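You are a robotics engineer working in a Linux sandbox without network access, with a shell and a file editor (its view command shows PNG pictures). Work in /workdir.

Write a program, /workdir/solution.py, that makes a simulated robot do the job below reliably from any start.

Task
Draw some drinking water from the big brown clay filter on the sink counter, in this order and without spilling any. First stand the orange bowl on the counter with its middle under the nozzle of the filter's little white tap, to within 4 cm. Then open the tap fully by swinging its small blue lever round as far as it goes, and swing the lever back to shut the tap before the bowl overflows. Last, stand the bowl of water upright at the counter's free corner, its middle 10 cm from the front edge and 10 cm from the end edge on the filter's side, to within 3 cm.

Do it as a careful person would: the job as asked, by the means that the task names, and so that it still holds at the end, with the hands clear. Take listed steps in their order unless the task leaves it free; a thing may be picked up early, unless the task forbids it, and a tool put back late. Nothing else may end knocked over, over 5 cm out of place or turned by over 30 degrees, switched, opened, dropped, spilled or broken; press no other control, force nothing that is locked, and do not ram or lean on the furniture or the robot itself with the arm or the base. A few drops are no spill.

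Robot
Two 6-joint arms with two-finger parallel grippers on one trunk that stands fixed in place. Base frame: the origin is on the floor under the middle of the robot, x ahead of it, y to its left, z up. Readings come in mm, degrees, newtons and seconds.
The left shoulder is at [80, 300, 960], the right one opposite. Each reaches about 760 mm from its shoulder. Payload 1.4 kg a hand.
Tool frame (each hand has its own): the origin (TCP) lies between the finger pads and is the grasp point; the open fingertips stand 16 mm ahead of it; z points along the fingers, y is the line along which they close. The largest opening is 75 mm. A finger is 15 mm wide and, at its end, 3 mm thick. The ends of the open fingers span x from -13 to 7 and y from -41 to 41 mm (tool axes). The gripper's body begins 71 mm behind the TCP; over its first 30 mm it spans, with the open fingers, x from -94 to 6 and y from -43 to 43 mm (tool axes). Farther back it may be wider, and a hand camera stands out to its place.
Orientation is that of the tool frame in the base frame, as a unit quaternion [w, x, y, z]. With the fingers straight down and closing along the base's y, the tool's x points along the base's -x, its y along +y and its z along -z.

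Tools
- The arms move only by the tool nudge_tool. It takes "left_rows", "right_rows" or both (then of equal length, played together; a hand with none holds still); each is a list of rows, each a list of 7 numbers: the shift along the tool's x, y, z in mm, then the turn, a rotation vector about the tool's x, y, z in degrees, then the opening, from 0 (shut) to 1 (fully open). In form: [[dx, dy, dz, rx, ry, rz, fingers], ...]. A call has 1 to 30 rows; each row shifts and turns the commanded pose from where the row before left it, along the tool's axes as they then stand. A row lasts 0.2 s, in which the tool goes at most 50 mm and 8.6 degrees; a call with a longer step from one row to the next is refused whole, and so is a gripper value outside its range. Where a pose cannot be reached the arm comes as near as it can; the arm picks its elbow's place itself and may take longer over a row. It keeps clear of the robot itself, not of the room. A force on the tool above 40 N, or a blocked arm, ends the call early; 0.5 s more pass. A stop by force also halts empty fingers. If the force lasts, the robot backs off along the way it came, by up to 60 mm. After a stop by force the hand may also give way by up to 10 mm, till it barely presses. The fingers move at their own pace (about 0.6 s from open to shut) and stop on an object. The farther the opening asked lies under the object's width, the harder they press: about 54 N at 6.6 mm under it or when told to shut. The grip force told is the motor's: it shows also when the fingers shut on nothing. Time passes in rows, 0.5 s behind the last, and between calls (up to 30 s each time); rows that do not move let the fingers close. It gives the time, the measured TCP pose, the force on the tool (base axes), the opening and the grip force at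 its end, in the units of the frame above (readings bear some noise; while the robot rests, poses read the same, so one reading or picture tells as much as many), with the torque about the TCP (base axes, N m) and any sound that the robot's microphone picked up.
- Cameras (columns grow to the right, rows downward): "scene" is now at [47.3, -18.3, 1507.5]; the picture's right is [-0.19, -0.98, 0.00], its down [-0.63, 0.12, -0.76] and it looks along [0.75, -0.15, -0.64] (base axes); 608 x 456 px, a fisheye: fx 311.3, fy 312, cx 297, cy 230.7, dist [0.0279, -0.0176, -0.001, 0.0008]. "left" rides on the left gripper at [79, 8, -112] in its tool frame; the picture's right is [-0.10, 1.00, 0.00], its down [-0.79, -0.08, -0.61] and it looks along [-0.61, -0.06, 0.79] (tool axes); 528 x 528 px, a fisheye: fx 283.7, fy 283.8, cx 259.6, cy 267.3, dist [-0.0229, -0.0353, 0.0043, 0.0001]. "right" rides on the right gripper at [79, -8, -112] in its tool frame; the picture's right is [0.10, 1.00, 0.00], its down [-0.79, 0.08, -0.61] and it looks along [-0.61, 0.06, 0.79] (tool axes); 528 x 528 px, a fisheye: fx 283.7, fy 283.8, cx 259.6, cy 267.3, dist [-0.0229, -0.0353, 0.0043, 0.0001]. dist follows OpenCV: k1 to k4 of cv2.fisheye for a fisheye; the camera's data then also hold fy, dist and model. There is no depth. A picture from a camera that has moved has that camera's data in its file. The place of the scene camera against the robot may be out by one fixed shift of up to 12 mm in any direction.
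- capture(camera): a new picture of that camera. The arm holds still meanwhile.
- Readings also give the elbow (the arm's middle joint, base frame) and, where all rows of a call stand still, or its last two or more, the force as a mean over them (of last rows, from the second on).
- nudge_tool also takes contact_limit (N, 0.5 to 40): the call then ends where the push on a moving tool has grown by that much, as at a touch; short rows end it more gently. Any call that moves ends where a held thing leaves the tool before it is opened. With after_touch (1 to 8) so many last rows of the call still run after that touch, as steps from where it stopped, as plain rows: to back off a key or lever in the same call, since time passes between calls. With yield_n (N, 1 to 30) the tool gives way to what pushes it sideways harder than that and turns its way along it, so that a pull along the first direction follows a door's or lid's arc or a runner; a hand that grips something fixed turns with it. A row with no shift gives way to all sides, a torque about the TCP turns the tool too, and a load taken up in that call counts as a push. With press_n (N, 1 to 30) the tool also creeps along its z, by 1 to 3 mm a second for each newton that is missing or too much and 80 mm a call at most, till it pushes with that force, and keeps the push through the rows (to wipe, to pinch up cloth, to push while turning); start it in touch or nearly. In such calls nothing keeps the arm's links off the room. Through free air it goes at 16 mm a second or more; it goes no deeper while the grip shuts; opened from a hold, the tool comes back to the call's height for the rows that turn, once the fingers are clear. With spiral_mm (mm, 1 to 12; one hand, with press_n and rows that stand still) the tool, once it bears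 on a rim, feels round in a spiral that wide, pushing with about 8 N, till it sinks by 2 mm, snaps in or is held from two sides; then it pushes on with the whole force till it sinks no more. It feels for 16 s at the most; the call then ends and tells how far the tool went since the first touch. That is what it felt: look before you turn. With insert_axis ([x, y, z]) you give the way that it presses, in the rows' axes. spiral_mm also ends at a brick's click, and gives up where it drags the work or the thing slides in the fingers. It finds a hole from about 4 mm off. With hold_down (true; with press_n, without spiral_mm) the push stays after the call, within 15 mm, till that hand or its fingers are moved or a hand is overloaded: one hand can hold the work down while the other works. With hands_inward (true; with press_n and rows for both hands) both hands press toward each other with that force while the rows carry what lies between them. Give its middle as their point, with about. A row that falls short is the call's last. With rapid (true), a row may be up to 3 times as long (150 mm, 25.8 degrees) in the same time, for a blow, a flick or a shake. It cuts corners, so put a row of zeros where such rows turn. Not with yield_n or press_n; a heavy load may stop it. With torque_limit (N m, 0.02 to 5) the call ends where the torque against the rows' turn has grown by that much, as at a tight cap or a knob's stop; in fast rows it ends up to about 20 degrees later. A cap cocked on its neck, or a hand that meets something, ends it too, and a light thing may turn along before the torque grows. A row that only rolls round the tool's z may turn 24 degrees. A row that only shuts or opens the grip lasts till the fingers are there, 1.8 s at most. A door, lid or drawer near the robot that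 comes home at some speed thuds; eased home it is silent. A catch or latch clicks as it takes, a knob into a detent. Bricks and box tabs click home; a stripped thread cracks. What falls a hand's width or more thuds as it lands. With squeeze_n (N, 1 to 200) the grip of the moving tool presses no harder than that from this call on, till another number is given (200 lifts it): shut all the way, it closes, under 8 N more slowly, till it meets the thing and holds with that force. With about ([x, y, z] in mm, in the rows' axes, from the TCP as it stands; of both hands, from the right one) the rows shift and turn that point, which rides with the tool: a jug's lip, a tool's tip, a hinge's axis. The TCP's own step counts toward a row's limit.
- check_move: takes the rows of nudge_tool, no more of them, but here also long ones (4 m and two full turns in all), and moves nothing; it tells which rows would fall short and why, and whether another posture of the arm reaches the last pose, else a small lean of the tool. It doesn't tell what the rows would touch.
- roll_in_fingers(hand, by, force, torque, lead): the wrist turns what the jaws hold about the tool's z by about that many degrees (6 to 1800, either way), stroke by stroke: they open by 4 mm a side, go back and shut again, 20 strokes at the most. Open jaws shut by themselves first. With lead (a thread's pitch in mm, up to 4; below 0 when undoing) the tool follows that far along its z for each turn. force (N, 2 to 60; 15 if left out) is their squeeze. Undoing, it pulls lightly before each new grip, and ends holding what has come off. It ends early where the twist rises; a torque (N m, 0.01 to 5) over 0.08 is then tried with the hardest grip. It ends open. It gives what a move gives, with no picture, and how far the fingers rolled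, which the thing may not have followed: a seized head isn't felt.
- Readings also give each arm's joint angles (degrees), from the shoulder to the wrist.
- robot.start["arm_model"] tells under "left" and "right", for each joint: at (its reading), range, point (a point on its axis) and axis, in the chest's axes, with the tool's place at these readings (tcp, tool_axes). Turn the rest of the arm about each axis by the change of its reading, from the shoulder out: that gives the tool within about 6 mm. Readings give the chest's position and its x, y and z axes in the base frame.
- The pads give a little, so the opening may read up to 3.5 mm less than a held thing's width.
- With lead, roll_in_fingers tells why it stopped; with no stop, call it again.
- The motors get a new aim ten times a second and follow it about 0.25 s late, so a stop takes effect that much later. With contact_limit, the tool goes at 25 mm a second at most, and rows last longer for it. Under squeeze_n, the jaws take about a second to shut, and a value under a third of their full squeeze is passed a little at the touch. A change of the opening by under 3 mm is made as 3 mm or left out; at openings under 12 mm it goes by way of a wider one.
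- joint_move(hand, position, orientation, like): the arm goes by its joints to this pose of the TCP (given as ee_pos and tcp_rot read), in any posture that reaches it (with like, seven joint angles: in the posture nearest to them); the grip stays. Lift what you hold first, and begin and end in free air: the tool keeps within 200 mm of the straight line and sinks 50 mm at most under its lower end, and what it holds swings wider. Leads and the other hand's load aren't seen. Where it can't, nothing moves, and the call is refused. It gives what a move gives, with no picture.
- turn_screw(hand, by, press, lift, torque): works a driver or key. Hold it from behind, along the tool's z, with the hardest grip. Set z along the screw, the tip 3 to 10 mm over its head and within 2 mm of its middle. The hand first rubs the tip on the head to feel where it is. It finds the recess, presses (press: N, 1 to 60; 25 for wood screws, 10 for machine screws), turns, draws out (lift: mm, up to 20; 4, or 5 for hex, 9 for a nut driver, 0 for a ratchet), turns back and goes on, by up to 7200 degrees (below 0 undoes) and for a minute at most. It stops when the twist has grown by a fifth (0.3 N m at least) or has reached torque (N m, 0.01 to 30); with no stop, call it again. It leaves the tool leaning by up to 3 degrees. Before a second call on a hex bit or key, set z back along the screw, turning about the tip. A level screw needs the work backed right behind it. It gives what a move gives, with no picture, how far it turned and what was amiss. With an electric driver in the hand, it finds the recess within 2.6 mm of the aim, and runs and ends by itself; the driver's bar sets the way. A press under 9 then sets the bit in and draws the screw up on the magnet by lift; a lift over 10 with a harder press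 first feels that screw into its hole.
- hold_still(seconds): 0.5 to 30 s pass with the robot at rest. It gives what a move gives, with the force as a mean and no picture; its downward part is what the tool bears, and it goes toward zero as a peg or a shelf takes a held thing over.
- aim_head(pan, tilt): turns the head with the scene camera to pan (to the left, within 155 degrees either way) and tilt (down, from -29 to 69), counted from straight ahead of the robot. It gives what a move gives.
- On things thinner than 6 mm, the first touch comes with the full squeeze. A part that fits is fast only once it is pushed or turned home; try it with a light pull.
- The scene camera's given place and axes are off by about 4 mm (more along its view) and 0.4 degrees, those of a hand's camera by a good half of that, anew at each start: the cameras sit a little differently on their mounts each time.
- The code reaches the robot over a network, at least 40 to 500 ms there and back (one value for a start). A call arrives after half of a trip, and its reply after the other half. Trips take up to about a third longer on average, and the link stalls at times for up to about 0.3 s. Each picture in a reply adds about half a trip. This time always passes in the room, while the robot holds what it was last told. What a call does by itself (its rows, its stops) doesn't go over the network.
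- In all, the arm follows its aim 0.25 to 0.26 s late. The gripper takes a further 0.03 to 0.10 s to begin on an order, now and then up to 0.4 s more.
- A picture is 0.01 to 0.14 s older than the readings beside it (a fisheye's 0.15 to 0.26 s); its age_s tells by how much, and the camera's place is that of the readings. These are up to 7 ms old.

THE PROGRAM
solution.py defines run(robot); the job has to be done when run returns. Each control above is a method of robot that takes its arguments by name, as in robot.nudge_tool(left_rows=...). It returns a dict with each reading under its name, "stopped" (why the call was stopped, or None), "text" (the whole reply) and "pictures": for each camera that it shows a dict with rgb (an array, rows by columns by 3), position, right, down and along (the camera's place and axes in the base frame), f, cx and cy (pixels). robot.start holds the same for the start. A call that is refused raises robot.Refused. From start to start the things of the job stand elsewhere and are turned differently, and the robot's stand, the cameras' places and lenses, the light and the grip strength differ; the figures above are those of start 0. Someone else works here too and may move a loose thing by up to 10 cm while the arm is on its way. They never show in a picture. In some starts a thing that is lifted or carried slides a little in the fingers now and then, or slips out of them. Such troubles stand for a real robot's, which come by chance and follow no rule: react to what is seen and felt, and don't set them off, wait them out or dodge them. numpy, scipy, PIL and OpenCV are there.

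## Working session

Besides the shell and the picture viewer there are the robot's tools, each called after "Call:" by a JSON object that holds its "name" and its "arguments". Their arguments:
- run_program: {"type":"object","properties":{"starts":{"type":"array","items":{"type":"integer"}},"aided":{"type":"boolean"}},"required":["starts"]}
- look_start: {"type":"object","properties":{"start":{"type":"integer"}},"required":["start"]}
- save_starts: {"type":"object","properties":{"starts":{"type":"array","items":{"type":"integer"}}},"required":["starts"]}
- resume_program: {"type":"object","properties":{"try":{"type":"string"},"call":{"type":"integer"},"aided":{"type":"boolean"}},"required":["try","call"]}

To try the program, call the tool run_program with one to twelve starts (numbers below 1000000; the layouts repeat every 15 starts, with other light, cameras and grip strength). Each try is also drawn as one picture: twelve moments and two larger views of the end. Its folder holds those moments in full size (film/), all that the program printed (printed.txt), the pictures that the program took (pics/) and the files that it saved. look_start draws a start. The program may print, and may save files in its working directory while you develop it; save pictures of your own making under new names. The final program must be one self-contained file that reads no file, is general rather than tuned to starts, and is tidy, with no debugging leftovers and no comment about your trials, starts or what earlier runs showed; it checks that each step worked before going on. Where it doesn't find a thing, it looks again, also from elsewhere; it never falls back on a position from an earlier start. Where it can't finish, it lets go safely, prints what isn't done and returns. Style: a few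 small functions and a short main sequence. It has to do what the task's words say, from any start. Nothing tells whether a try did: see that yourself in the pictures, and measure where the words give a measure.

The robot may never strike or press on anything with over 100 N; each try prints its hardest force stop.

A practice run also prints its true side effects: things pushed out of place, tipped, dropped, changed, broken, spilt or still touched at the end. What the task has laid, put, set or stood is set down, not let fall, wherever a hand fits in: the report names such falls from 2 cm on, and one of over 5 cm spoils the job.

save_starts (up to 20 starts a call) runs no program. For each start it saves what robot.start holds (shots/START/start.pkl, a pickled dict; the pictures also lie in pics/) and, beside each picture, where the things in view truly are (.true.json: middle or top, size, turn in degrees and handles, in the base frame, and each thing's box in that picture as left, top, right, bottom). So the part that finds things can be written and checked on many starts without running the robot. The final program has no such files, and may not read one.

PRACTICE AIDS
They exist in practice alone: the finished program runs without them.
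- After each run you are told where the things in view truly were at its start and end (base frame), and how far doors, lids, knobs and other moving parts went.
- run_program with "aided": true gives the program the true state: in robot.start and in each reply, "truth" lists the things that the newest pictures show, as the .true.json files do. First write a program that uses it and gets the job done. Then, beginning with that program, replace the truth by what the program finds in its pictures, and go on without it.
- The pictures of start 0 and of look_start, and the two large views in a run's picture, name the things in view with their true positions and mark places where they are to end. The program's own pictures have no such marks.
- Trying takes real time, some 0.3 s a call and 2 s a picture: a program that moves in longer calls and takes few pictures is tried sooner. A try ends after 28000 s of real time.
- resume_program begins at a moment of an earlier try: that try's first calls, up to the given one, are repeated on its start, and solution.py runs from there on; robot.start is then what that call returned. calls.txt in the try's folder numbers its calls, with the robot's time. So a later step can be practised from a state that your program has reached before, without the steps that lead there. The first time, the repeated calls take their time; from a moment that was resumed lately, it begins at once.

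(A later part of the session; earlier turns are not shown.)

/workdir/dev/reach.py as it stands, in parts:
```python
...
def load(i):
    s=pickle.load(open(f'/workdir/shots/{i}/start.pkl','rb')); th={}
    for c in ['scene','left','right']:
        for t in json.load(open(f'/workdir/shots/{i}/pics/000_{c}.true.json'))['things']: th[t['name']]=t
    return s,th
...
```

```bash
cd /workdir; ls; ls dev src runs; cat src/1_head.py; cat src/2_see.py
```

```text
dev
pics
runs
shots
solution.py
src
start0
tab.py
dev:
arm.py
e1.py
e2.py
e3.py
e4.py
e5.py
lib.py
mont.py
reach.py
t_scene.py
tapfit.py
vis.py

runs:
002_start1
003_start2
005_start11
005_start9
006_start9
007_start2
008_start2
008_start24
008_start41

src:
1_head.py
2_see.py
"""Draws water from the clay filter into the orange bowl and stands the bowl at the counter's free corner.

The left arm does all of it. The head camera gives the layout, and the hand camera guides every contact,
since the arm's readings are only roughly true. Lengths are in mm, angles in degrees, forces in N.
"""
from collections import namedtuple

import cv2
import numpy as np
from scipy.optimize import least_squares
from scipy.spatial.transform import Rotation

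COUNTER_Z, SLAB = 870, 25
RIM_Z, RIM_RADIUS, WALL_LEAN = COUNTER_Z + 56, 65, 20
LEVER_Z, LEVER_TAIL, LEVER_END, LEVER_SIDE, LEVER_OPEN = COUNTER_Z + 156, 6.5, 34.5, 6, 80

UP = np.array([0.0, 0.0, 1.0])
RING = np.array([[np.cos(a), np.sin(a), 0] for a in np.linspace(0, 2 * np.pi, 48, endpoint=False)])

Site = namedtuple("Site", "tap corner yaw")  # the lever's pivot, the free corner, the heading into the counter


class Failed(Exception):
    """A step that could not be done."""


# ---------------------------------------------------------------- geometry

def toward(heading):
    return np.array([np.cos(np.radians(heading)), np.sin(np.radians(heading)), 0.0])


def turn(vector):
    return Rotation.from_rotvec(vector, degrees=True).as_matrix()


def at_height(point, z):
    return np.array([point[0], point[1], z], float)


def gap(a, b):
    """Distance in plan."""
    return np.hypot(a[0] - b[0], a[1] - b[1])


def stretch(pic, angle):
    """The fisheye's factor between a ray's angle and its distance from the picture's middle."""
    return 1 + sum(k * angle ** (2 * i + 2) for i, k in enumerate(pic["dist"]))


def project(pic, points):
    x, y, z = np.moveaxis((points - pic["position"]) @ np.array([pic["right"], pic["down"], pic["along"]]).T, -1, 0)
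    off = np.hypot(x, y) + 1e-9
    angle = np.minimum(np.arctan2(off, z), 1.5)
    scale = angle * stretch(pic, angle) / off
    return np.stack([pic["cx"] + pic["f"] * scale * x, pic["cy"] + pic["fy"] * scale * y], -1)


def rays(pic, pixels):
    x, y = (pixels[:, 0] - pic["cx"]) / pic["f"], (pixels[:, 1] - pic["cy"]) / pic["fy"]
    angle = off = np.hypot(x, y) + 1e-9
    for _ in range(8):
        angle = np.minimum(off / stretch(pic, angle), 1.5)
    scale = np.sin(angle) / off
    return np.c_[x * scale, y * scale, np.cos(angle)] @ np.array([pic["right"], pic["down"], pic["along"]])


def on_level(pic, pixels, z):
    way = rays(pic, pixels)
    return pic["position"] + way * ((z - pic["position"][2]) / np.minimum(way[:, 2:], -1e-3))


# ---------------------------------------------------------------- seeing

def colours(pic):
    return np.moveaxis(pic["rgb"].astype(np.float32), -1, 0)


def sample(image, pixels):
    return cv2.remap(image, pixels.astype(np.float32), None, cv2.INTER_LINEAR, borderMode=cv2.BORDER_REPLICATE)


def blobs(mask, least):
    """The pixels of each patch of the mask, largest first."""
    _, labels, stats, _ = cv2.connectedComponentsWithStats(mask.astype(np.uint8))
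    area = stats[:, cv2.CC_STAT_AREA]
    return [np.argwhere(labels == k)[:, ::-1] for k in np.argsort(-area) if k and area[k] >= least]


def blue_blobs(pic, least):
    r, g, b = colours(pic)
    return blobs((b - r > 0.38 * b) & (b - g > 0.15 * b) & (b - r > 18), least)


def nearest_edges(pic, points, image, reach):
    """Along the outline of the points: weights that place each probe, its normal, and where the image falls off."""
    flat = project(pic, points)
    hull = cv2.convexHull(flat.astype(np.float32), returnPoints=False)[:, 0]
    hull = np.r_[hull, hull[0]]
    sides = np.diff(flat[hull], axis=0)
    length = np.r_[0, np.cumsum(np.linalg.norm(sides, axis=1))]
    side, part = np.divmod(np.interp(np.linspace(0, length[-1], 60, endpoint=False), length, range(len(hull))), 1)
    side, own = side.astype(int), np.eye(len(points))
    weights = own[hull[side]] * (1 - part[:, None]) + own[hull[side + 1]] * part[:, None]
    normals = sides[side][:, ::-1] * [1, -1] / np.linalg.norm(sides[side], axis=1, keepdims=True)
    steps = np.arange(-reach - 1, reach + 1.1, 0.25)
    profile = sample(image, (weights @ flat)[:, None] + steps[:, None] * normals[:, None])
    fall = profile[:, :-8] - profile[:, 8:]
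    edges = weights @ flat + steps[4:-4][fall.argmax(1), None] * normals
    clear = fall.max(1) > max(8, 0.15 * np.percentile(fall.max(1), 80))
    return weights[clear], normals[clear], edges[clear]


def fit_outlines(pic, shapes, images, start, spread, reaches):
    """Fits the convex shapes(x) to edges of their images; gives x and the share of the outlines that matches."""
    x = np.array(start, float)
    for reach in reaches:
        found = [nearest_edges(pic, points, image, reach) for points, image in zip(shapes(x), images)]

        def misfit(x):
            return np.concatenate([((project(pic, weights @ points) - edges) * normals).sum(1)
                                   for points, (weights, normals, edges) in zip(shapes(x), found)])

        x = least_squares(lambda x: np.r_[misfit(x), np.ravel((x - start) / spread)], x, loss="soft_l1",
                          f_scale=reach / 6, xtol=1e-5, ftol=1e-3, max_nfev=15).x
    return x, np.sum(np.abs(misfit(x)) < 1.2) / (60 * len(images))


def find_rim(pic, from_head):
    """The middle of the bowl's rim and its tilt, or None. From the head the bowl is taken to be on the counter."""
    r, g, b = colours(pic)
    best = None
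    for pixels in blobs((r - b > 75) & (r - b > 0.5 * r) & (g > 0.2 * r) & (g < 0.8 * r), 300)[:2]:
        way = rays(pic, pixels)
        mean = way.mean(0) / np.linalg.norm(way.mean(0))
        across = np.cross(mean, UP) / np.hypot(*mean[:2])
        ends = way[[(way @ across).argmin(), (way @ across).argmax()]]
        middle = pic["position"] + ends.mean(0) * 2 * RIM_RADIUS / np.ptp(ends @ across)
        if from_head:
            middle = on_level(pic, pixels, RIM_Z - 3).mean(0)
        x, match = fit_outlines(pic, lambda x: [x[:3] + RIM_RADIUS * RING @ turn([*x[3:], 0]).T], [r - b],
                                [*middle, 0, 0], [50, 50, 50, 1, 1] if from_head else [50, 50, 50, 6, 6],
                                (5, 3, 2) if from_head else (16, 10, 6, 3, 3))
        if match > 0.55 and abs(x[2] - RIM_Z) < 70:
            if from_head:
                x[:3] = on_level(pic, project(pic, x[None, :3]), RIM_Z)[0]
            return x[:3], np.hypot(*x[3:]), match
    return best


def tap_shapes(x, yaw):
    """The lever and the tap's upright body for x: the pivot, a small turn of the whole, the lever's angle."""
    box = np.array([[a, b, z] for a in (-LEVER_TAIL, LEVER_END) for b in (-LEVER_SIDE, LEVER_SIDE) for z in (-5, 5)])
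    lever = np.concatenate([box - np.sign(box) * bevel for bevel in 1.2 * (1 - np.eye(3))])
    body = np.r_[8 * RING[::2] - 43 * UP, 8 * RING[::2] - 5 * UP]
    axes = turn(x[3:6]) @ turn((yaw + 180) * UP)
    return [x[:3] + lever @ (axes @ turn(x[6] * UP)).T, x[:3] + body @ axes.T]


def fit_tap(pic, yaw, guess, spread):
    """The tap as the hand camera sees it (x of tap_shapes), or None."""
    r, _, b = colours(pic)
    middle = tap_shapes(guess, yaw)[0].mean(0)
    seen = [rays(pic, pixels).mean(0) for pixels in blue_blobs(pic, 60)]
    seen = [pic["position"] + way * np.linalg.norm(middle - pic["position"]) - middle for way in seen]
    best, best_match = None, 0.4
    for shift in [s for s in sorted(seen, key=np.linalg.norm) if np.linalg.norm(s) < 70][:2]:
        x, match = fit_outlines(pic, lambda x: tap_shapes(x, yaw), [b - r, r], guess + np.r_[shift, 0, 0, 0, 0],
                                spread, (12, 8, 5, 3, 2))
        if match > best_match:
            best, best_match = x, match
    return best, best_match


def find_lever(pic):
    """In a head picture: the pivot of the shut lever and the heading from it to the filter, or None."""
    r, g, b = colours(pic)
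    clay = ((r > 1.25 * g + 2) & (r > 1.1 * b) & (r < 150)).astype(np.float32)
    for pixels in blue_blobs(pic, 15):
        points = on_level(pic, pixels, LEVER_Z + 1)
        middle = points.mean(0)
        axes = np.linalg.svd(points - middle, full_matrices=False)[2]
        length, width = np.ptp((points - middle) @ axes[:2].T, axis=0)
        if not (28 < length < 60 and width < 0.7 * length and np.hypot(*middle[:2]) < 1100):
            continue
        for way in (axes[0], -axes[0]):
            if sample(clay, project(pic, (middle + 120 * way + 40 * RING)[None])).mean() > 0.7:
                return middle + way * (LEVER_END - LEVER_TAIL) / 2, np.degrees(np.arctan2(way[1], way[0]))
    return None


def edge_steps(pic, image, origin, outward, along):
    """Distances outward from the origin, and by how much the image rises across a line on the counter there."""
    distances = np.arange(80.0, 400.0, 2.0)
    strips = sample(image, project(pic, origin + distances[:, None, None] * outward + along))
    return distances[2:-2], np.median(strips[4:] + strips[3:-1] - strips[1:-3] - strips[:-4], axis=1) / 2


def find_site(pic):
    """The tap and the counter's free corner in a head picture, or None."""
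    lever = find_lever(pic)
    if lever is None:
        return None
    tap, heading = lever
    r, g, b = colours(pic)
    dark, beige = -np.log(g + 25), (r - b) / (r + g + b + 40)
    foot, span = at_height(tap, COUNTER_Z), np.linspace(-150, 100, 60)[:, None]

    def edges(yaw):
        return (edge_steps(pic, dark, foot, toward(yaw + 180), span * toward(yaw + 90)),
                edge_steps(pic, beige, foot, toward(yaw - 90), span * toward(yaw)))

    yaw = max(heading + np.arange(-20, 20.1, 0.5), key=lambda yaw: np.prod([rise.max() for _, rise in edges(yaw)]))
    (distances, darker), (_, beiger) = edges(yaw)
    if darker.max() < 0.3 or beiger.max() < 0.015:
        return None
    first = np.argmax(darker > 0.6 * darker.max())
    front, end = distances[first + darker[first:first + 5].argmax()], distances[beiger.argmax()]
    beyond = (pic["position"] - foot) @ toward(yaw - 90) - end  # from there the slab's own side is seen too
    end -= SLAB * max(beyond, 0) / (pic["position"][2] - COUNTER_Z)
    return Site(tap, foot + front * toward(yaw + 180) + end * toward(yaw - 90), yaw), darker.max(), beiger.max(), heading
```

```bash
cd /workdir; cat dev/lib.py; cat dev/arm.py; cat dev/e4.py; cat solution.py | tail -80; cat dev/t_scene.py; cat dev/mont.py; cat dev/tapfit.py | head -30
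```

```text
import numpy as np, cv2, pickle, json
from scipy.spatial.transform import Rotation as Rot
from scipy.optimize import least_squares
np.set_printoptions(precision=1, suppress=True, linewidth=160)
def unit(v): v=np.asarray(v,float); return v/np.linalg.norm(v,axis=-1,keepdims=True)
def qmat(q): return Rot.from_quat(q,scalar_first=True).as_matrix()
def pose(r,h): return np.array(r[h+'_ee_pos'],float), qmat(r[h+'_tcp_rot'])
DOWN=np.diag([-1.,1,-1])
def tool(heading,pitch,roll=0):
    "pitch: degrees up from straight down"
    return Rot.from_euler('ZY',[heading,-pitch],degrees=True).as_matrix()@DOWN@Rot.from_euler('z',roll,degrees=True).as_matrix()
def cam_axes(p): return np.array([p['right'],p['down'],p['along']],float)
def proj_c(p,c):
    c=np.atleast_2d(c); r=np.hypot(c[:,0],c[:,1]); th=np.arctan2(r,c[:,2]); k=p['dist']
    d=th*(1+k[0]*th**2+k[1]*th**4+k[2]*th**6+k[3]*th**8)/np.maximum(r,1e-9)
    return np.c_[p['cx']+p['f']*d*c[:,0],p['cy']+p['fy']*d*c[:,1]]
def project(p,P): return proj_c(p,(np.atleast_2d(P)-p['position'])@cam_axes(p).T)
def rays_c(p,px):
    px=np.atleast_2d(px).astype(float); x=(px[:,0]-p['cx'])/p['f']; y=(px[:,1]-p['cy'])/p['fy']; d=np.hypot(x,y); th=d.copy(); k=p['dist']
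    for _ in range(12): th=np.minimum(d/(1+k[0]*th**2+k[1]*th**4+k[2]*th**6+k[3]*th**8),1.6)
    s=np.sin(th)/np.maximum(d,1e-9)
    return np.c_[x*s,y*s,np.cos(th)]
def rays(p,px): return rays_c(p,px)@cam_axes(p)
def onplane(p,px,z):
    d=rays(p,px); return p['position']+d*((z-p['position'][2])/d[:,2])[:,None]
def rows_between(p0,R0,p1,R1,g,step=25,turn=6):
    rv=Rot.from_matrix(R0.T@R1).as_rotvec(); n=max(1,int(np.ceil(max(np.linalg.norm(p1-p0)/step,np.degrees(np.linalg.norm(rv))/turn))))
    rows=[]
    for i in range(n):
        R=R0@Rot.from_rotvec(rv*i/n).as_matrix()
        rows.append([*map(float,R.T@(p1-p0)/n),*map(float,np.degrees(rv)/n),float(g)])
    return rows
def fk(m,q,frames=False):
    R=np.eye(3); t=np.zeros(3); out=[]
    for a,p,q0,qi in zip(m['axis'],m['point'],m['at'],q):
        out.append(R@np.array(p)+t+[0,0,960])
        if np.linalg.norm(a)<.5: continue
        Rj=Rot.from_rotvec(unit(a)*np.radians(qi-q0)).as_matrix(); p=np.array(p)
        t=t+R@(p-Rj@p); R=R@Rj
    P=R@np.array(m['tcp'])+t+[0,0,960]; Q=R@np.array(m['tool_axes']).T
    return (P,Q,out) if frames else (P,Q)
def ik(m,P,Q,q0=None):
    idx=[0,1,3,4,5,6]; rg=np.array(m['range'])[idx]
    def full(x): q=np.zeros(7); q[idx]=x; return q
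    def f(x):
        p,R=fk(m,full(x)); return np.r_[p-P,200*Rot.from_matrix(R.T@Q).as_rotvec()]
    x0=np.array(m['at'] if q0 is None else q0)[idx]
    s=least_squares(f,np.clip(x0,rg[:,0]+.1,rg[:,1]-.1),bounds=(rg[:,0],rg[:,1]))
    return full(s.x),np.linalg.norm(s.fun)
def jac(m,q):
    R=np.eye(3); t=np.zeros(3); ax=[]
    for a,p,q0,qi in zip(m['axis'],m['point'],m['at'],q):
        if np.linalg.norm(a)<.5: continue
        p=np.array(p); ax.append((R@unit(a),R@p+t)); Rj=Rot.from_rotvec(unit(a)*np.radians(qi-q0)).as_matrix()
        t=t+R@(p-Rj@p); R=R@Rj
    P=R@np.array(m['tcp'])+t
    return np.array([np.r_[np.cross(a,P-p),a] for a,p in ax]).T
def dirv(a): return np.array([np.cos(np.radians(a)),np.sin(np.radians(a)),0])
class Arm:
    def __init__(s,robot,h='left'):
        s.r=robot; s.h=h; s.last=robot.start; s.g=1; s.n=0
    def pose(s): return pose(s.last,s.h)
    def play(s,rows,**kw):
        for i in range(0,len(rows),30):
            s.last=s.r.nudge_tool(**{s.h+'_rows':rows[i:i+30]},**kw)
            if s.last['stopped']: print('STOP',s.last['stopped']); break
    def go(s,p,R,g=None,step=25,turn=6,tol=None,quiet=False,**kw):
        if g is not None: s.g=g
        p=np.array(p,float)
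        for k in range(4):
            s.play(rows_between(*s.pose(),p,R,s.g,step,turn),**kw)
            q,Q=s.pose()
            if not quiet: print('go',p,'err',q-p,np.degrees(Rot.from_matrix(Q@R.T).as_rotvec()),'F',s.last[s.h+'_ft_force'],'t',s.last['t'])
            if tol is None or np.linalg.norm(q-p)<tol or s.last['stopped']: break
        return s.last
    def snap(s,cam='left',tag=''):
        r=s.r.capture(camera=cam); s.n+=1
        pickle.dump({'reply':dict(r),'last':dict(s.last),'tag':tag,'cam':cam},open(f'snap{s.n:02d}.pkl','wb'))
        return r
UP=np.array([0,0,1.])
def rim_grasp(c,heading,psi=50,sig=20,depth=9,rad=64):
    "c: rim centre; fingers run along heading, on the bowl's left"
    et=dirv(heading); er=dirv(heading+90); s=np.radians(sig); k=np.radians(psi)
    dn=-np.sin(s)*er-np.cos(s)*UP; n=np.cos(s)*er-np.sin(s)*UP
    z=np.cos(k)*dn+np.sin(k)*et
    return np.array(c,float)+rad*er+depth*dn, np.c_[np.cross(n,z),n,z]
def truth(r,n):
    for t in r.get('truth',[]):
        if t['name']==n: return t
def see_bowl(a,tag=''):
    r=a.snap(tag='bowl'); p=r['pictures']['left']; x,e=fit_rim(p,bowl_pixels(p)); t=truth(r,'bowl')
    print('  bowl',tag,x[:3],'err',x[:3]-t['centre']-[0,0,28] if t else None,'tilt',x[3:],'res',np.median(e).round(2),e.max().round(1),'true',t and (t['centre'],t['tilt'],t['yaw']))
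    return x
def see_tap(a,guess,yaw,angle=0,loose=False,tag=''):
    r=a.snap(tag='tap'); p=r['pictures']['left']; t=truth(r,'clay filter tap')
    try: x,e,_=fit_tap(p,guess,yaw,angle,loose)
    except Exception as ex: print('fit failed',ex); return np.r_[guess,0,0,0,angle]
    print('  tap',tag,x[:3],'rot',x[3:6],'angle',x[6].round(1),'true',t and t['now'],'res',np.median(e).round(2),e.max().round(1),'t',a.last['t'])
    return x
def run(robot):
    T={t['name']:t for t in robot.start['truth']}
    piv=np.array(T['clay filter tap']['pivot'])+[0,0,1]; yaw=T['sink counter near end']['yaw']; c=np.array(T['bowl']['centre'])+[0,0,28]
    a=Arm(robot)
    p,R=a.pose()
    a.go(p+[0,0,100],R,quiet=True)
    a.go([380,300,1060],tool(0,45),quiet=True)
    robot.aim_head(pan=5,tilt=48)
    hd=yaw+35
    P,R=rim_grasp(c,hd,56)
    a.go(P+[0,0,90]-dirv(hd)*70,R,quiet=True); x=see_bowl(a)
    P,R=rim_grasp(x[:3],hd,56)
    a.go(P+[0,0,55]-dirv(hd)*15,R,g=.55,step=15,tol=4,quiet=True); x=see_bowl(a)
    P,R=rim_grasp(x[:3],hd,56,depth=11)
    a.go(P+[0,0,30],R,step=10,tol=2,quiet=True)
    a.go(P,R,step=8,tol=2,quiet=True)
    a.go(*a.pose(),g=0,quiet=True); print('open',a.last['left_opening'],a.last['left_finger_force'])
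    P=a.pose()[0]; b=np.array(truth(a.snap('scene'),'bowl')['centre'])
    a.go(P+[0,0,20],R,step=6,tol=4,quiet=True)
    d=piv-dirv(yaw)*24-b; d[2]=0
    for k in (1,2,3): a.go(P+d*k/3+[0,0,20],R,step=12,tol=4,quiet=True)
    a.go(P+d,R,step=6,tol=2,quiet=True)
    a.go(*a.pose(),g=.55,quiet=True)
    a.go(P+d+[0,0,40],R,step=8,tol=5,quiet=True)
    a.go(P+d+[0,0,70]-dirv(hd)*70,R,step=20,quiet=True); see_bowl(a); see_tap(a,piv,yaw)
    h=20; R=tool(yaw+h,90); pv=-R[:,2]; qv=-R[:,1]
    def tcp(x,p,q,side): return x[:3]+pv*(p+16)+qv*(q+side*37.5)+[0,0,-4]
    a.go(piv+pv*120+[0,0,30],R,g=1); x=see_tap(a,piv,yaw)
    a.go(tcp(x,55,-32,1),R,tol=3); x=see_tap(a,x[:3],yaw)
    a.go(tcp(x,18,-32,1),R,tol=1.5,step=10); x=see_tap(a,x[:3],yaw)
    a.snap('scene')
    def path(pts,side,step):
        cur=a.pose()[0]; rows=[]
        for p,q in pts:
            n=tcp(x,p,q,side); rows+=rows_between(cur,R,n,R,1,step); cur=n
        a.play(rows); m=a.pose()[0]-tcp(x,0,0,side); print('path end',pts[-1],'at',np.array([m@pv,m@qv,m[2]]),'F',a.last['left_ft_force'],a.last['left_wrist_torque'],a.last['t'],a.last['text'][-100:] if 'sound' in a.last['text'] else '')
    path([(20,-10),(22.7,1.9),(20.7,9.5),(16.2,16),(12,20)],1,8)
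    see_tap(a,x[:3],yaw,70,True); r=a.snap('scene'); print(r['truth'][0], a.last['text'])
    path([(26,10+75),(24,43),(0,43)],-1,15)
    see_tap(a,x[:3],yaw,70,True)
    path([(0,33),(10,26.5),(17,17.3),(21,6),(22.7,-1.9),(20,-11)],-1,8)
    see_tap(a,x[:3],yaw,5,True); a.snap('scene')
    path([(22,10),(70,30)],-1,12)
    see_tap(a,x[:3],yaw,5,True)
    P,R=rim_grasp(piv-dirv(yaw)*24+[0,0,-100],hd,56)
    a.go(P+[0,0,80]-dirv(hd)*70,R,quiet=True); a.snap(); r=a.snap('scene'); print(r['truth'][0])
        return r
UP=np.array([0,0,1.])
def rim_grasp(c,heading,psi=50,sig=20,depth=9,rad=64):
    "c: rim centre; fingers run along heading, on the bowl's left"
    et=dirv(heading); er=dirv(heading+90); s=np.radians(sig); k=np.radians(psi)
    dn=-np.sin(s)*er-np.cos(s)*UP; n=np.cos(s)*er-np.sin(s)*UP
    z=np.cos(k)*dn+np.sin(k)*et
    return np.array(c,float)+rad*er+depth*dn, np.c_[np.cross(n,z),n,z]
RING=np.c_[np.cos(np.arange(48)*np.pi/24),np.sin(np.arange(48)*np.pi/24),np.zeros(48)]
DIRS=RING[::2,:2]
BOWL_R=65.
def rotv(v): return Rot.from_rotvec(np.radians(v)).as_matrix()
def blobs(mask,least):
    n,lab,st,cen=cv2.connectedComponentsWithStats(mask.astype(np.uint8))
    return [lab==k for k in np.argsort(-st[:,4]) if k and st[k,4]>=least]
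def pixels(mask,up=1): return (np.argwhere(mask)[:,::-1]+.5)/up-.5
def support(px): return (px@DIRS.T).max(0)
def bowl_pixels(pic):
    im=cv2.resize(pic['rgb'],None,fx=2,fy=2).astype(np.float32); r,g,b=im[...,0],im[...,1],im[...,2]
    o=np.where((r>g)&(g>b+8)&(r>150),r-b,0)
    core=blobs(cv2.morphologyEx(((o>120)&(g>0.2*r)&(g<0.8*r)).astype(np.uint8),cv2.MORPH_OPEN,np.ones((5,5))),600)
    if not core: return None
    lev=np.percentile(r[core[0]],70)
    m=(r>0.68*lev)&(r-b>60)&(r>=g-10)
    n,lab=cv2.connectedComponents(m.astype(np.uint8))
    keep=np.unique(lab[core[0]&m])
    return pixels(np.isin(lab,keep),2)
def fit_rim(pic,px,zfix=None,tilt=6.,R=BOWL_R):
    h=support(px); d=rays(pic,px[::7]); mid=unit(d.mean(0)); 
    c0=pic['position']+mid*R/np.tan(np.arccos((d@mid).min()))
    def res(x):
        e=support(project(pic,x[:3]+R*RING@rotv([x[3],x[4],0]).T))-h
        return np.r_[e,x[3:]/tilt,0 if zfix is None else x[2]-zfix]
    s=least_squares(res,np.r_[c0,0,0],loss='soft_l1',f_scale=.5)
    s=least_squares(res,s.x,loss='cauchy',f_scale=.7)
    return s.x,np.abs(s.fun[:24])
def lever_points(angle):
    box=np.array([[a,b,z] for a in(-6.5,34.5) for b in(-6,6) for z in(-5,5)],float); mid=box.mean(0)
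    pts=np.concatenate([box-np.sign(box-mid)*c for c in([0,1.5,1.5],[1.5,0,1.5],[1.5,1.5,0])])
    return pts@rotv([0,0,angle]).T
BODY=np.r_[8*RING[::2]+[0,0,-43],8*RING[::2]+[0,0,-5],9.8*RING[::2,[2,0,1]]+[-38,0,-22]]
def tap_pixels(pic,guess,reach=110):
    im=pic['rgb'].astype(np.float32); U=3
    x,y=np.round(guess).astype(int); x0,y0=max(x-reach,0),max(y-reach-30,0)
    c=cv2.resize(im[y0:y+reach,x0:x+reach],None,fx=U,fy=U)
    r,g,b=c[...,0],c[...,1],c[...,2]
    blue=cv2.morphologyEx(((b-r>0.4*b)&(b-g>0.2*b)&(b-r>14)).astype(np.uint8),cv2.MORPH_OPEN,np.ones((5,5)))
    parts=blobs(cv2.dilate(blue,np.ones((41,41))),200)
    k=max(parts,key=lambda m:(m&(blue>0)).sum()/(1+(np.linalg.norm(pixels(m,U).mean(0)+[x0,y0]-guess)/60)**2)); blue=k&(blue>0)
    lo=c.min(2); near=cv2.dilate(blue.astype(np.uint8),np.ones((45,45)))>0
    near[int(np.argwhere(blue)[:,0].min()):]=False
    lev=np.percentile(lo[near],90)
    white=cv2.morphologyEx(((lo>0.5*lev)&~blue).astype(np.uint8),cv2.MORPH_OPEN,np.ones((13,13)))
    n,lab=cv2.connectedComponents(white); k=np.bincount(lab[near],minlength=n)[1:].argmax()+1; white=lab==k
    return pixels(blue,U)+[x0,y0],pixels(white,U)+[x0,y0]
def tap_model(pic,x,yaw):
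    Q=rotv(x[3:6])@rotv([0,0,yaw+180])
    return [project(pic,m@Q.T+x[:3]) for m in (lever_points(x[6]),BODY)]
def fit_tap(pic,guess,yaw,angle=0,loose=False):
    b,w=tap_pixels(pic,project(pic,guess)[0]); h=np.r_[support(b),support(w)]
    d=np.linalg.norm(guess-pic['position']); c0=pic['position']+rays(pic,b.mean(0))[0]*d
    def res(x):
        return np.r_[np.concatenate([support(m) for m in tap_model(pic,x,yaw)])-h,x[3:6]/5,(x[6]-angle)/(40 if loose else .3)]
    s=least_squares(res,np.r_[c0,0,0,0,angle],loss='soft_l1',f_scale=.7)
    s=least_squares(res,s.x,loss='cauchy',f_scale=1)
    return s.x,np.abs(s.fun[:48]),(b,w)
def run(robot):
    T={t['name']:t for t in robot.start['truth']}
    piv=np.array(T['clay filter tap']['pivot'])+[0,0,1]; yaw=T['sink counter near end']['yaw']
    m=robot.start['arm_model']['left']; cp,cR=pose(robot.start,'left'); log=[]
    def go(p,R,step=20):
        nonlocal cp,cR
        rows=rows_between(cp,cR,np.array(p,float),R,1,step); r=robot.nudge_tool(left_rows=rows+[[0]*6+[1]]*2); cp,cR=np.array(p,float),R
        log.append((cp,cR,{k:v for k,v in r.items() if k not in('pictures','truth')})); return r
    go(cp+[0,0,100],cR); go([380,300,1060],tool(0,45))
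    R=tool(yaw+20,90); c=piv-R[:,2]*85+[0,0,50]; go(c,R)
    rng=np.random.default_rng(1)
    for k in range(24):
        go(c+rng.uniform(-30,30,3),R@rotv(rng.uniform(-4,4,3)*(k>11)))
    pickle.dump((m,log),open('log.pkl','wb'))
import sys,glob,time; sys.path.insert(0,'/workdir/dev')
from reach import load
import numpy as np, os
np.set_printoptions(precision=1,suppress=True,linewidth=170)
exec(open('/workdir/src/1_head.py').read()+open('/workdir/src/2_see.py').read())
for i in sorted(map(int,os.listdir('/workdir/shots'))):
    s,T=load(i); p=s['pictures']['scene']; piv=np.array(T['clay filter tap']['pivot']); yaw=T['sink counter near end']['yaw']
    c=piv-toward(yaw)*229-toward(yaw+90)*175; t=time.time()
    S=find_site(p); t1=time.time()-t; B=find_rim(p,True); Q=np.array([toward(yaw),toward(yaw+90)])
    if S is None: print(i,'NO SITE',find_lever(p)); continue
    print(i,'tap',Q@(S[0].tap-piv),'corner',Q@(S[0].corner-c),'yaw',round(S[0].yaw-yaw,1),'lever',round(S[3]-yaw,1),'score %.2f %.3f'%S[1:3],'bowl',B and (Q@(B[0]-T['bowl']['centre']),B[1].round(1),B[2].round(2)),round(t1,2))
import sys
from PIL import Image, ImageDraw
def mont(files,out,cols=3,scale=1.0,crop=None):
    ims=[Image.open(f).convert('RGB') for f in files]
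    if crop: ims=[i.crop(crop) for i in ims]
    ims=[i.resize((int(i.width*scale),int(i.height*scale)),Image.BICUBIC) for i in ims]
    w=max(i.width for i in ims);h=max(i.height for i in ims)
    W=Image.new('RGB',(w*min(cols,len(ims)),h*((len(ims)+cols-1)//cols)))
    for j,(i,f) in enumerate(zip(ims,files)):
        ImageDraw.Draw(i).text((3,3),'/'.join(f.split('/')[-3::2]),fill=(255,255,0))
        W.paste(i,(w*(j%cols),h*(j//cols)))
    W.save(out)
if __name__=='__main__':
    a=sys.argv[1:]; crop=None
    if a[0].startswith('crop='): crop=tuple(map(int,a.pop(0)[5:].split(',')))
    mont(a[2:],'/tmp/m.png',int(a[0]),float(a[1]),crop)
import sys,glob; sys.path.insert(0,'/workdir/dev')
from lib import *
from PIL import Image
def loadpic(f):
    p=json.load(open(f[:-4]+'.json')); p={k:(np.array(v) if isinstance(v,list) else v) for k,v in p.items()}; p['rgb']=np.array(Image.open(f).convert('RGB')); return p
ANG=np.arange(0,360,15); DIRS=np.c_[np.cos(np.radians(ANG)),np.sin(np.radians(ANG))]
def tap_masks(p,guess):
    im=p['rgb'].astype(np.float32); UP=3
    x,y=np.round(guess).astype(int); x0,y0=max(x-110,0),max(y-120,0)
    c=cv2.resize(im[y0:y+110,x0:x+110],None,fx=UP,fy=UP,interpolation=cv2.INTER_LINEAR)
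    r,g,b=c[...,0],c[...,1],c[...,2]
    blue=((b-r>0.35*b)&(b-r>14)).astype(np.uint8)
    n,lab,st,cen=cv2.connectedComponentsWithStats(cv2.morphologyEx(blue,cv2.MORPH_OPEN,np.ones((5,5))))
    k=1+np.argmax(st[1:,4]/(1+(np.linalg.norm(cen[1:]/UP+[x0,y0]-guess,axis=1)/60)**2)); blue=lab==k
    lo=c.min(2); near=cv2.dilate(blue.astype(np.uint8),np.ones((45,45)))>0
    lev=np.percentile(lo[near&~blue],93)
    white=cv2.morphologyEx(((lo>0.5*lev)&~blue).astype(np.uint8),cv2.MORPH_OPEN,np.ones((13,13)))
    n,lab=cv2.connectedComponents(white); k=np.bincount(lab[near],minlength=n)[1:].argmax()+1; white=lab==k
    f=lambda m:(np.argwhere(m)[:,::-1]+.5)/UP-.5+[x0,y0]
    return f(blue),f(white)
ring=np.c_[np.cos(np.linspace(0,2*np.pi,32,endpoint=False)),np.sin(np.linspace(0,2*np.pi,32,endpoint=False))]
sph=unit(np.array([[i,j,k] for i in(-1,0,1) for j in(-1,0,1) for k in(-1,0,1) if i or j or k],float))
def model(d,th=0):
    t,L,w,hh,rho,rc,zb,rp,zp,Lp=d
    cor=np.array([[a,b,z] for a in(-t+rho,L-rho) for b in(-w+rho,w-rho) for z in(-hh+rho,hh-rho)])
    lev=(cor[:,None]+rho*sph).reshape(-1,3)@Rot.from_euler('z',th,degrees=True).as_matrix().T
    wh=np.r_[np.c_[rc*ring,np.full(32,zb)],np.c_[rc*ring,np.full(32,-hh)],np.c_[np.full(32,-Lp),rp*ring+[0,zp]]]
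    return lev,wh
if __name__=='__main__':
    V=[]
```

```bash
cd /workdir; cat dev/reach.py | head -30; ls runs/007_start2 runs/007_start2/pics runs/005_start9; cat runs/007_start2/printed.txt; python3 - <<'E'
import pickle
s=pickle.load(open('shots/0/start.pkl','rb'))
print(s.keys()); print(s['arm_model']['left']); print(s['text'])
E
```

```text
import sys; sys.path.insert(0,'/workdir/dev')
from lib import *
def load(i):
    s=pickle.load(open(f'/workdir/shots/{i}/start.pkl','rb')); th={}
    for c in ['scene','left','right']:
        for t in json.load(open(f'/workdir/shots/{i}/pics/000_{c}.true.json'))['things']: th[t['name']]=t
    return s,th
def dirv(a): return np.array([np.cos(np.radians(a)),np.sin(np.radians(a)),0])
if __name__=='__main__':
  for i in [0,1,2,4,6,8,9,11,14]:
    s,T=load(i); piv=np.array(T['clay filter tap']['pivot']); yaw=T['sink counter near end']['yaw']
    for hand in ['left','right']:
        m=s['arm_model'][hand]; out=[]
        for pt in [45,60,75]:
            for h in [20,40]:
                R=tool(yaw+h,pt); P=piv-dirv(yaw+h)*18-dirv(yaw+h+90)*28
                q,e=ik(m,P,R); out.append(f'p{pt}h{h}: '+(f'el{q[3]:.0f} w{q[4]:.0f},{q[5]-90:.0f},{q[6]:.0f}' if e<1 else f'X{e:.0f}'))
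        print(i,hand,' | '.join(out))
runs/005_start9:
calls.txt
film
film.png
pics
printed.txt
snap01.pkl
snap02.pkl
snap03.pkl
snap04.pkl
snap05.pkl
snap06.pkl
snap07.pkl
snap08.pkl
snap09.pkl
snap10.pkl
snap11.pkl
snap12.pkl
solution.py

runs/007_start2:
calls.txt
film
film.png
pics
printed.txt
snap01.pkl
snap02.pkl
snap03.pkl
snap04.pkl
snap05.pkl
snap06.pkl
snap07.pkl
snap08.pkl
snap09.pkl
snap10.pkl
snap11.pkl
snap12.pkl
snap13.pkl
snap14.pkl
snap15.pkl
snap16.pkl
snap17.pkl
solution.py

runs/007_start2/pics:
000_left.json
000_left.png
000_right.json
000_right.png
000_scene.json
000_scene.png
006_left.json
006_left.png
009_left.json
009_left.png
017_scene.json
017_scene.png
036_left.json
036_left.png
037_left.json
037_left.png
040_left.json
040_left.png
043_left.json
043_left.png
047_left.json
047_left.png
048_scene.json
048_scene.png
050_left.json
050_left.png
051_scene.json
051_scene.png
053_left.json
053_left.png
056_left.json
056_left.png
057_scene.json
057_scene.png
059_left.json
059_left.png
062_left.json
062_left.png
063_scene.json
063_scene.png
  bowl  [511.  155.6 920.9] err [-2.  -3.4 -5.1] tilt [-0.4 -0.1] res 0.12 0.6 true ([513.0, 159.0, 898.0], 0, 173.0)
  bowl  [511.9 157.8 921.4] err [-1.1 -1.2 -4.6] tilt [-0.3 -0.6] res 0.33 2.1 true ([513.0, 159.0, 898.0], 0, 173.0)
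open 3.0 51.0
  bowl  [532.6   6.3 919.5] err [-5.4 -0.7 -6.5] tilt [-0.8 -3.1] res 0.85 6.6 true ([538.0, 7.0, 898.0], 0, 167.0)
  tap  [ 554.9  -13.5 1022.7] rot [-0.6 -2.3  2.3] angle 0.1 true 0.0 res 0.57 2.7 t 37.2
go [ 445.2   40.7 1056. ] err [-1.7  0.4 -4.9] [0.3 0.9 0.3] F [5.3, -2.9, -1.2] t 40.1
  tap  [ 556.6  -11.9 1022.5] rot [ 0.4 -0.9 -2.3] angle -0.1 true 0.0 res 0.36 2.7 t 40.1
go [ 489.9   13.1 1018.5] err [-4.8  2.7  3.7] [ 0.1 -0.1  0.1] F [-4.0, 2.8, 0.1] t 41.8
go [ 489.9   13.1 1018.5] err [-0.5 -0.3 -0.8] [-0.  -0.   0.2] F [-2.9, 1.7, 0.8] t 42.8
  tap  [ 563.5  -11.  1025. ] rot [ 1.4 -1.3 -2.7] angle 0.0 true 0.0 res 0.35 5.6 t 42.8
go [ 530.3   -1.6 1021. ] err [ 1.3 -0.2  4.9] [-0.5 -1.   0.2] F [-4.5, 2.6, 0.0] t 45.0
go [ 530.3   -1.6 1021. ] err [ 0.4 -0.8  0.4] [ 0.1 -0.2 -0.2] F [-3.4, 2.0, -0.4] t 46.0
  tap  [ 563.8   -9.4 1025.9] rot [ 2.1  0.3 -4.7] angle 2.6 true 0.0 res 0.33 8.9 t 46.0
path end (12, 20) at [ 9.3  0.6 -1.7] F [-4.0, 6.4, 0.6] [-0.15, -0.05, -0.01] 49.0 
  tap  [ 564.4  -12.6 1027.4] rot [ 1.6 -0.  -6.9] angle 31.4 true 25.0 res 1.23 16.5 t 49.0
{'name': 'bowl', 'centre': [538.0, 7.0, 898.0], 'size': [130.0, 124.0, 56.0], 'yaw': 167.0, 'tilt': 0, 'foot_top_z': [870.0, 926.0]} t: 49.0
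left_ee_pos: [524.8, -33.3, 1020.2]
left_tcp_rot: [0.693, 0.138, 0.695, -0.133]
left_ft_force: [-4.0, 6.4, 0.6]
left_wrist_torque: [-0.15, -0.05, -0.01]
left_opening: 75.1
left_finger_force: 0.6
left_joint angles: [41.1, 23.7, 0.0, 112.8, -46.3, 109.0, -0.3]
left_elbow: [154.9, 216.9, 1202.0]
right_ee_pos: [396.8, -302.8, 884.4]
right_tcp_rot: [0.0, 0.001, 1.0, -0.003]
right_ft_force: [0.4, 0.1, -0.3]
right_wrist_torque: [-0.02, -0.02, 0.0]
right_opening: 75.1
right_finger_force: 0.0
right_joint angles: [-0.3, 26.8, 0.0, 93.3, 59.9, 90.4, -0.2]
right_elbow: [199.0, -300.9, 1195.9]
left joints allow a turn about the tool's z of: [110.0, -110.0]
chest position: [-0.2, 0.1, 960.0]
chest axes: [[1.0, 0.0, 0.0], [0.0, 1.0, -0.0001], [0.0, 0.0001, 1.0]]
head pan, tilt: [5.0, 48.1]
path end (0, 43) at [ 2.8 61.7  5.2] F [-5.5, 3.1, 0.0] [0.0, -0.1, -0.03] 51.9 
  tap  [ 560.2   -9.4 1024.6] rot [ 4.2 -2.4 -2.6] angle 58.0 true 60.3 res 0.71 8.9 t 51.9
path end (20, -11) at [ 18.4   1.2 -13.6] F [-0.1, -2.6, -0.2] [0.08, -0.01, -0.01] 55.8 
  tap  [ 563.2   -9.2 1025.6] rot [1.6 2.3 3.9] angle 8.1 true 10.8 res 0.83 11.9 t 55.8
path end (70, 30) at [65.7 17.2  3. ] F [3.3, -1.6, 0.7] [0.07, 0.04, -0.08] 58.7 
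  tap  [ 558.2  -11.1 1023.9] rot [ 0.4 -0.2 -1.5] angle -0.4 true -0.0 res 0.61 4.3 t 58.7
{'name': 'bowl', 'centre': [538.0, 7.0, 898.0], 'size': [130.0, 124.0, 56.0], 'yaw': 167.0, 'tilt': 0, 'foot_top_z': [870.0, 926.0]}
dict_keys(['stopped', 'text', 't', 'left_ee_pos', 'left_tcp_rot', 'left_ft_force', 'left_wrist_torque', 'left_opening', 'left_finger_force', 'left_joint angles', 'left_elbow', 'right_ee_pos', 'right_tcp_rot', 'right_ft_force', 'right_wrist_torque', 'right_opening', 'right_finger_force', 'right_joint angles', 'right_elbow', 'chest position', 'chest axes', 'head pan, tilt', 'pictures', 'arm_model'])
{'at': [0.16, 26.53, 0.0, 92.7, 60.31, 90.38, -0.3], 'range': [[-148.0, 173.0], [-88.0, 118.0], [0.0, 0.0], [2.0, 175.0], [-88.0, 88.0], [2.0, 178.0], [-118.0, 118.0]], 'point': [[60.0, 300.0, -40.9], [80.0, 299.9, 0.0], [80.0, 299.9, 0.0], [197.9, 299.6, 236.2], [441.0, 298.9, 168.9], [481.1, 298.8, 95.2], [441.9, 299.2, 59.6]], 'axis': [[0.0, 0.0, -1.0], [0.0028, 1.0, 0.0], [0.0, 0.0, 0.0], [0.0028, 1.0, 0.0], [0.0028, 1.0, 0.0], [1.0, -0.0028, 0.008], [-0.008, -0.0067, 0.9999]], 'slides': [False, False, False, False, False, False, False], 'tcp': [399.0, 300.4, -71.7], 'tool_axes': [[-0.9999, 0.0079, -0.008], [0.0079, 0.9999, 0.0067], [0.008, 0.0067, -0.9999]]}
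t: 0.0
left_ee_pos: [399.1, 300.3, 888.3]
left_tcp_rot: [0.004, 0.004, 1.0, 0.003]
left_ft_force: [-0.6, 0.9, 0.0]
left_wrist_torque: [-0.02, -0.03, 0.0]
left_opening: 75.2
left_finger_force: 0.1
left_joint angles: [0.2, 26.5, 0.0, 92.7, 60.3, 90.4, -0.3]
left_elbow: [197.8, 300.2, 1196.1]
right_ee_pos: [396.2, -297.8, 886.4]
right_tcp_rot: [-0.003, -0.003, 1.0, 0.003]
right_ft_force: [-0.3, 0.1, 0.0]
right_wrist_torque: [0.02, -0.02, 0.02]
right_opening: 75.2
right_finger_force: 0.1
right_joint angles: [0.2, 26.8, 0.0, 92.9, 60.7, 89.7, -0.1]
right_elbow: [198.9, -299.2, 1196.1]
chest position: [0.1, 0.1, 960.0]
chest axes: [[1.0, 0.0, 0.0], [0.0, 1.0, 0.0], [0.0, 0.0, 1.0]]
head pan, tilt: [-11.1, 40.1]
```

View /workdir/start0/pics/000_scene.png

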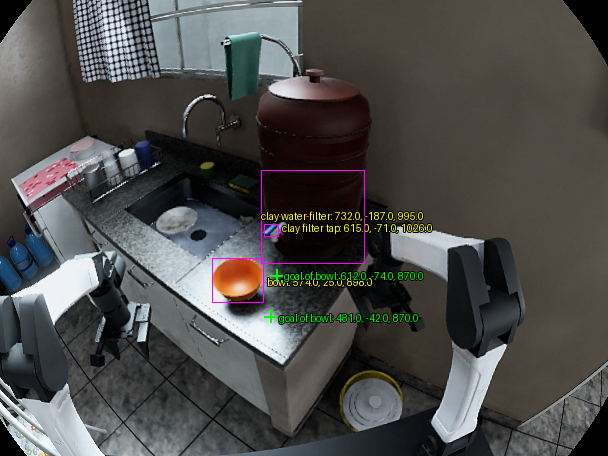

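```bash
cd /workdir; P=runs/007_start2/pics; python3 dev/mont.py 3 0.9 $P/006_left.png $P/009_left.png $P/036_left.png $P/040_left.png $P/047_left.png $P/050_left.png $P/053_left.png $P/056_left.png $P/062_left.png
```

```text
(no output)
```

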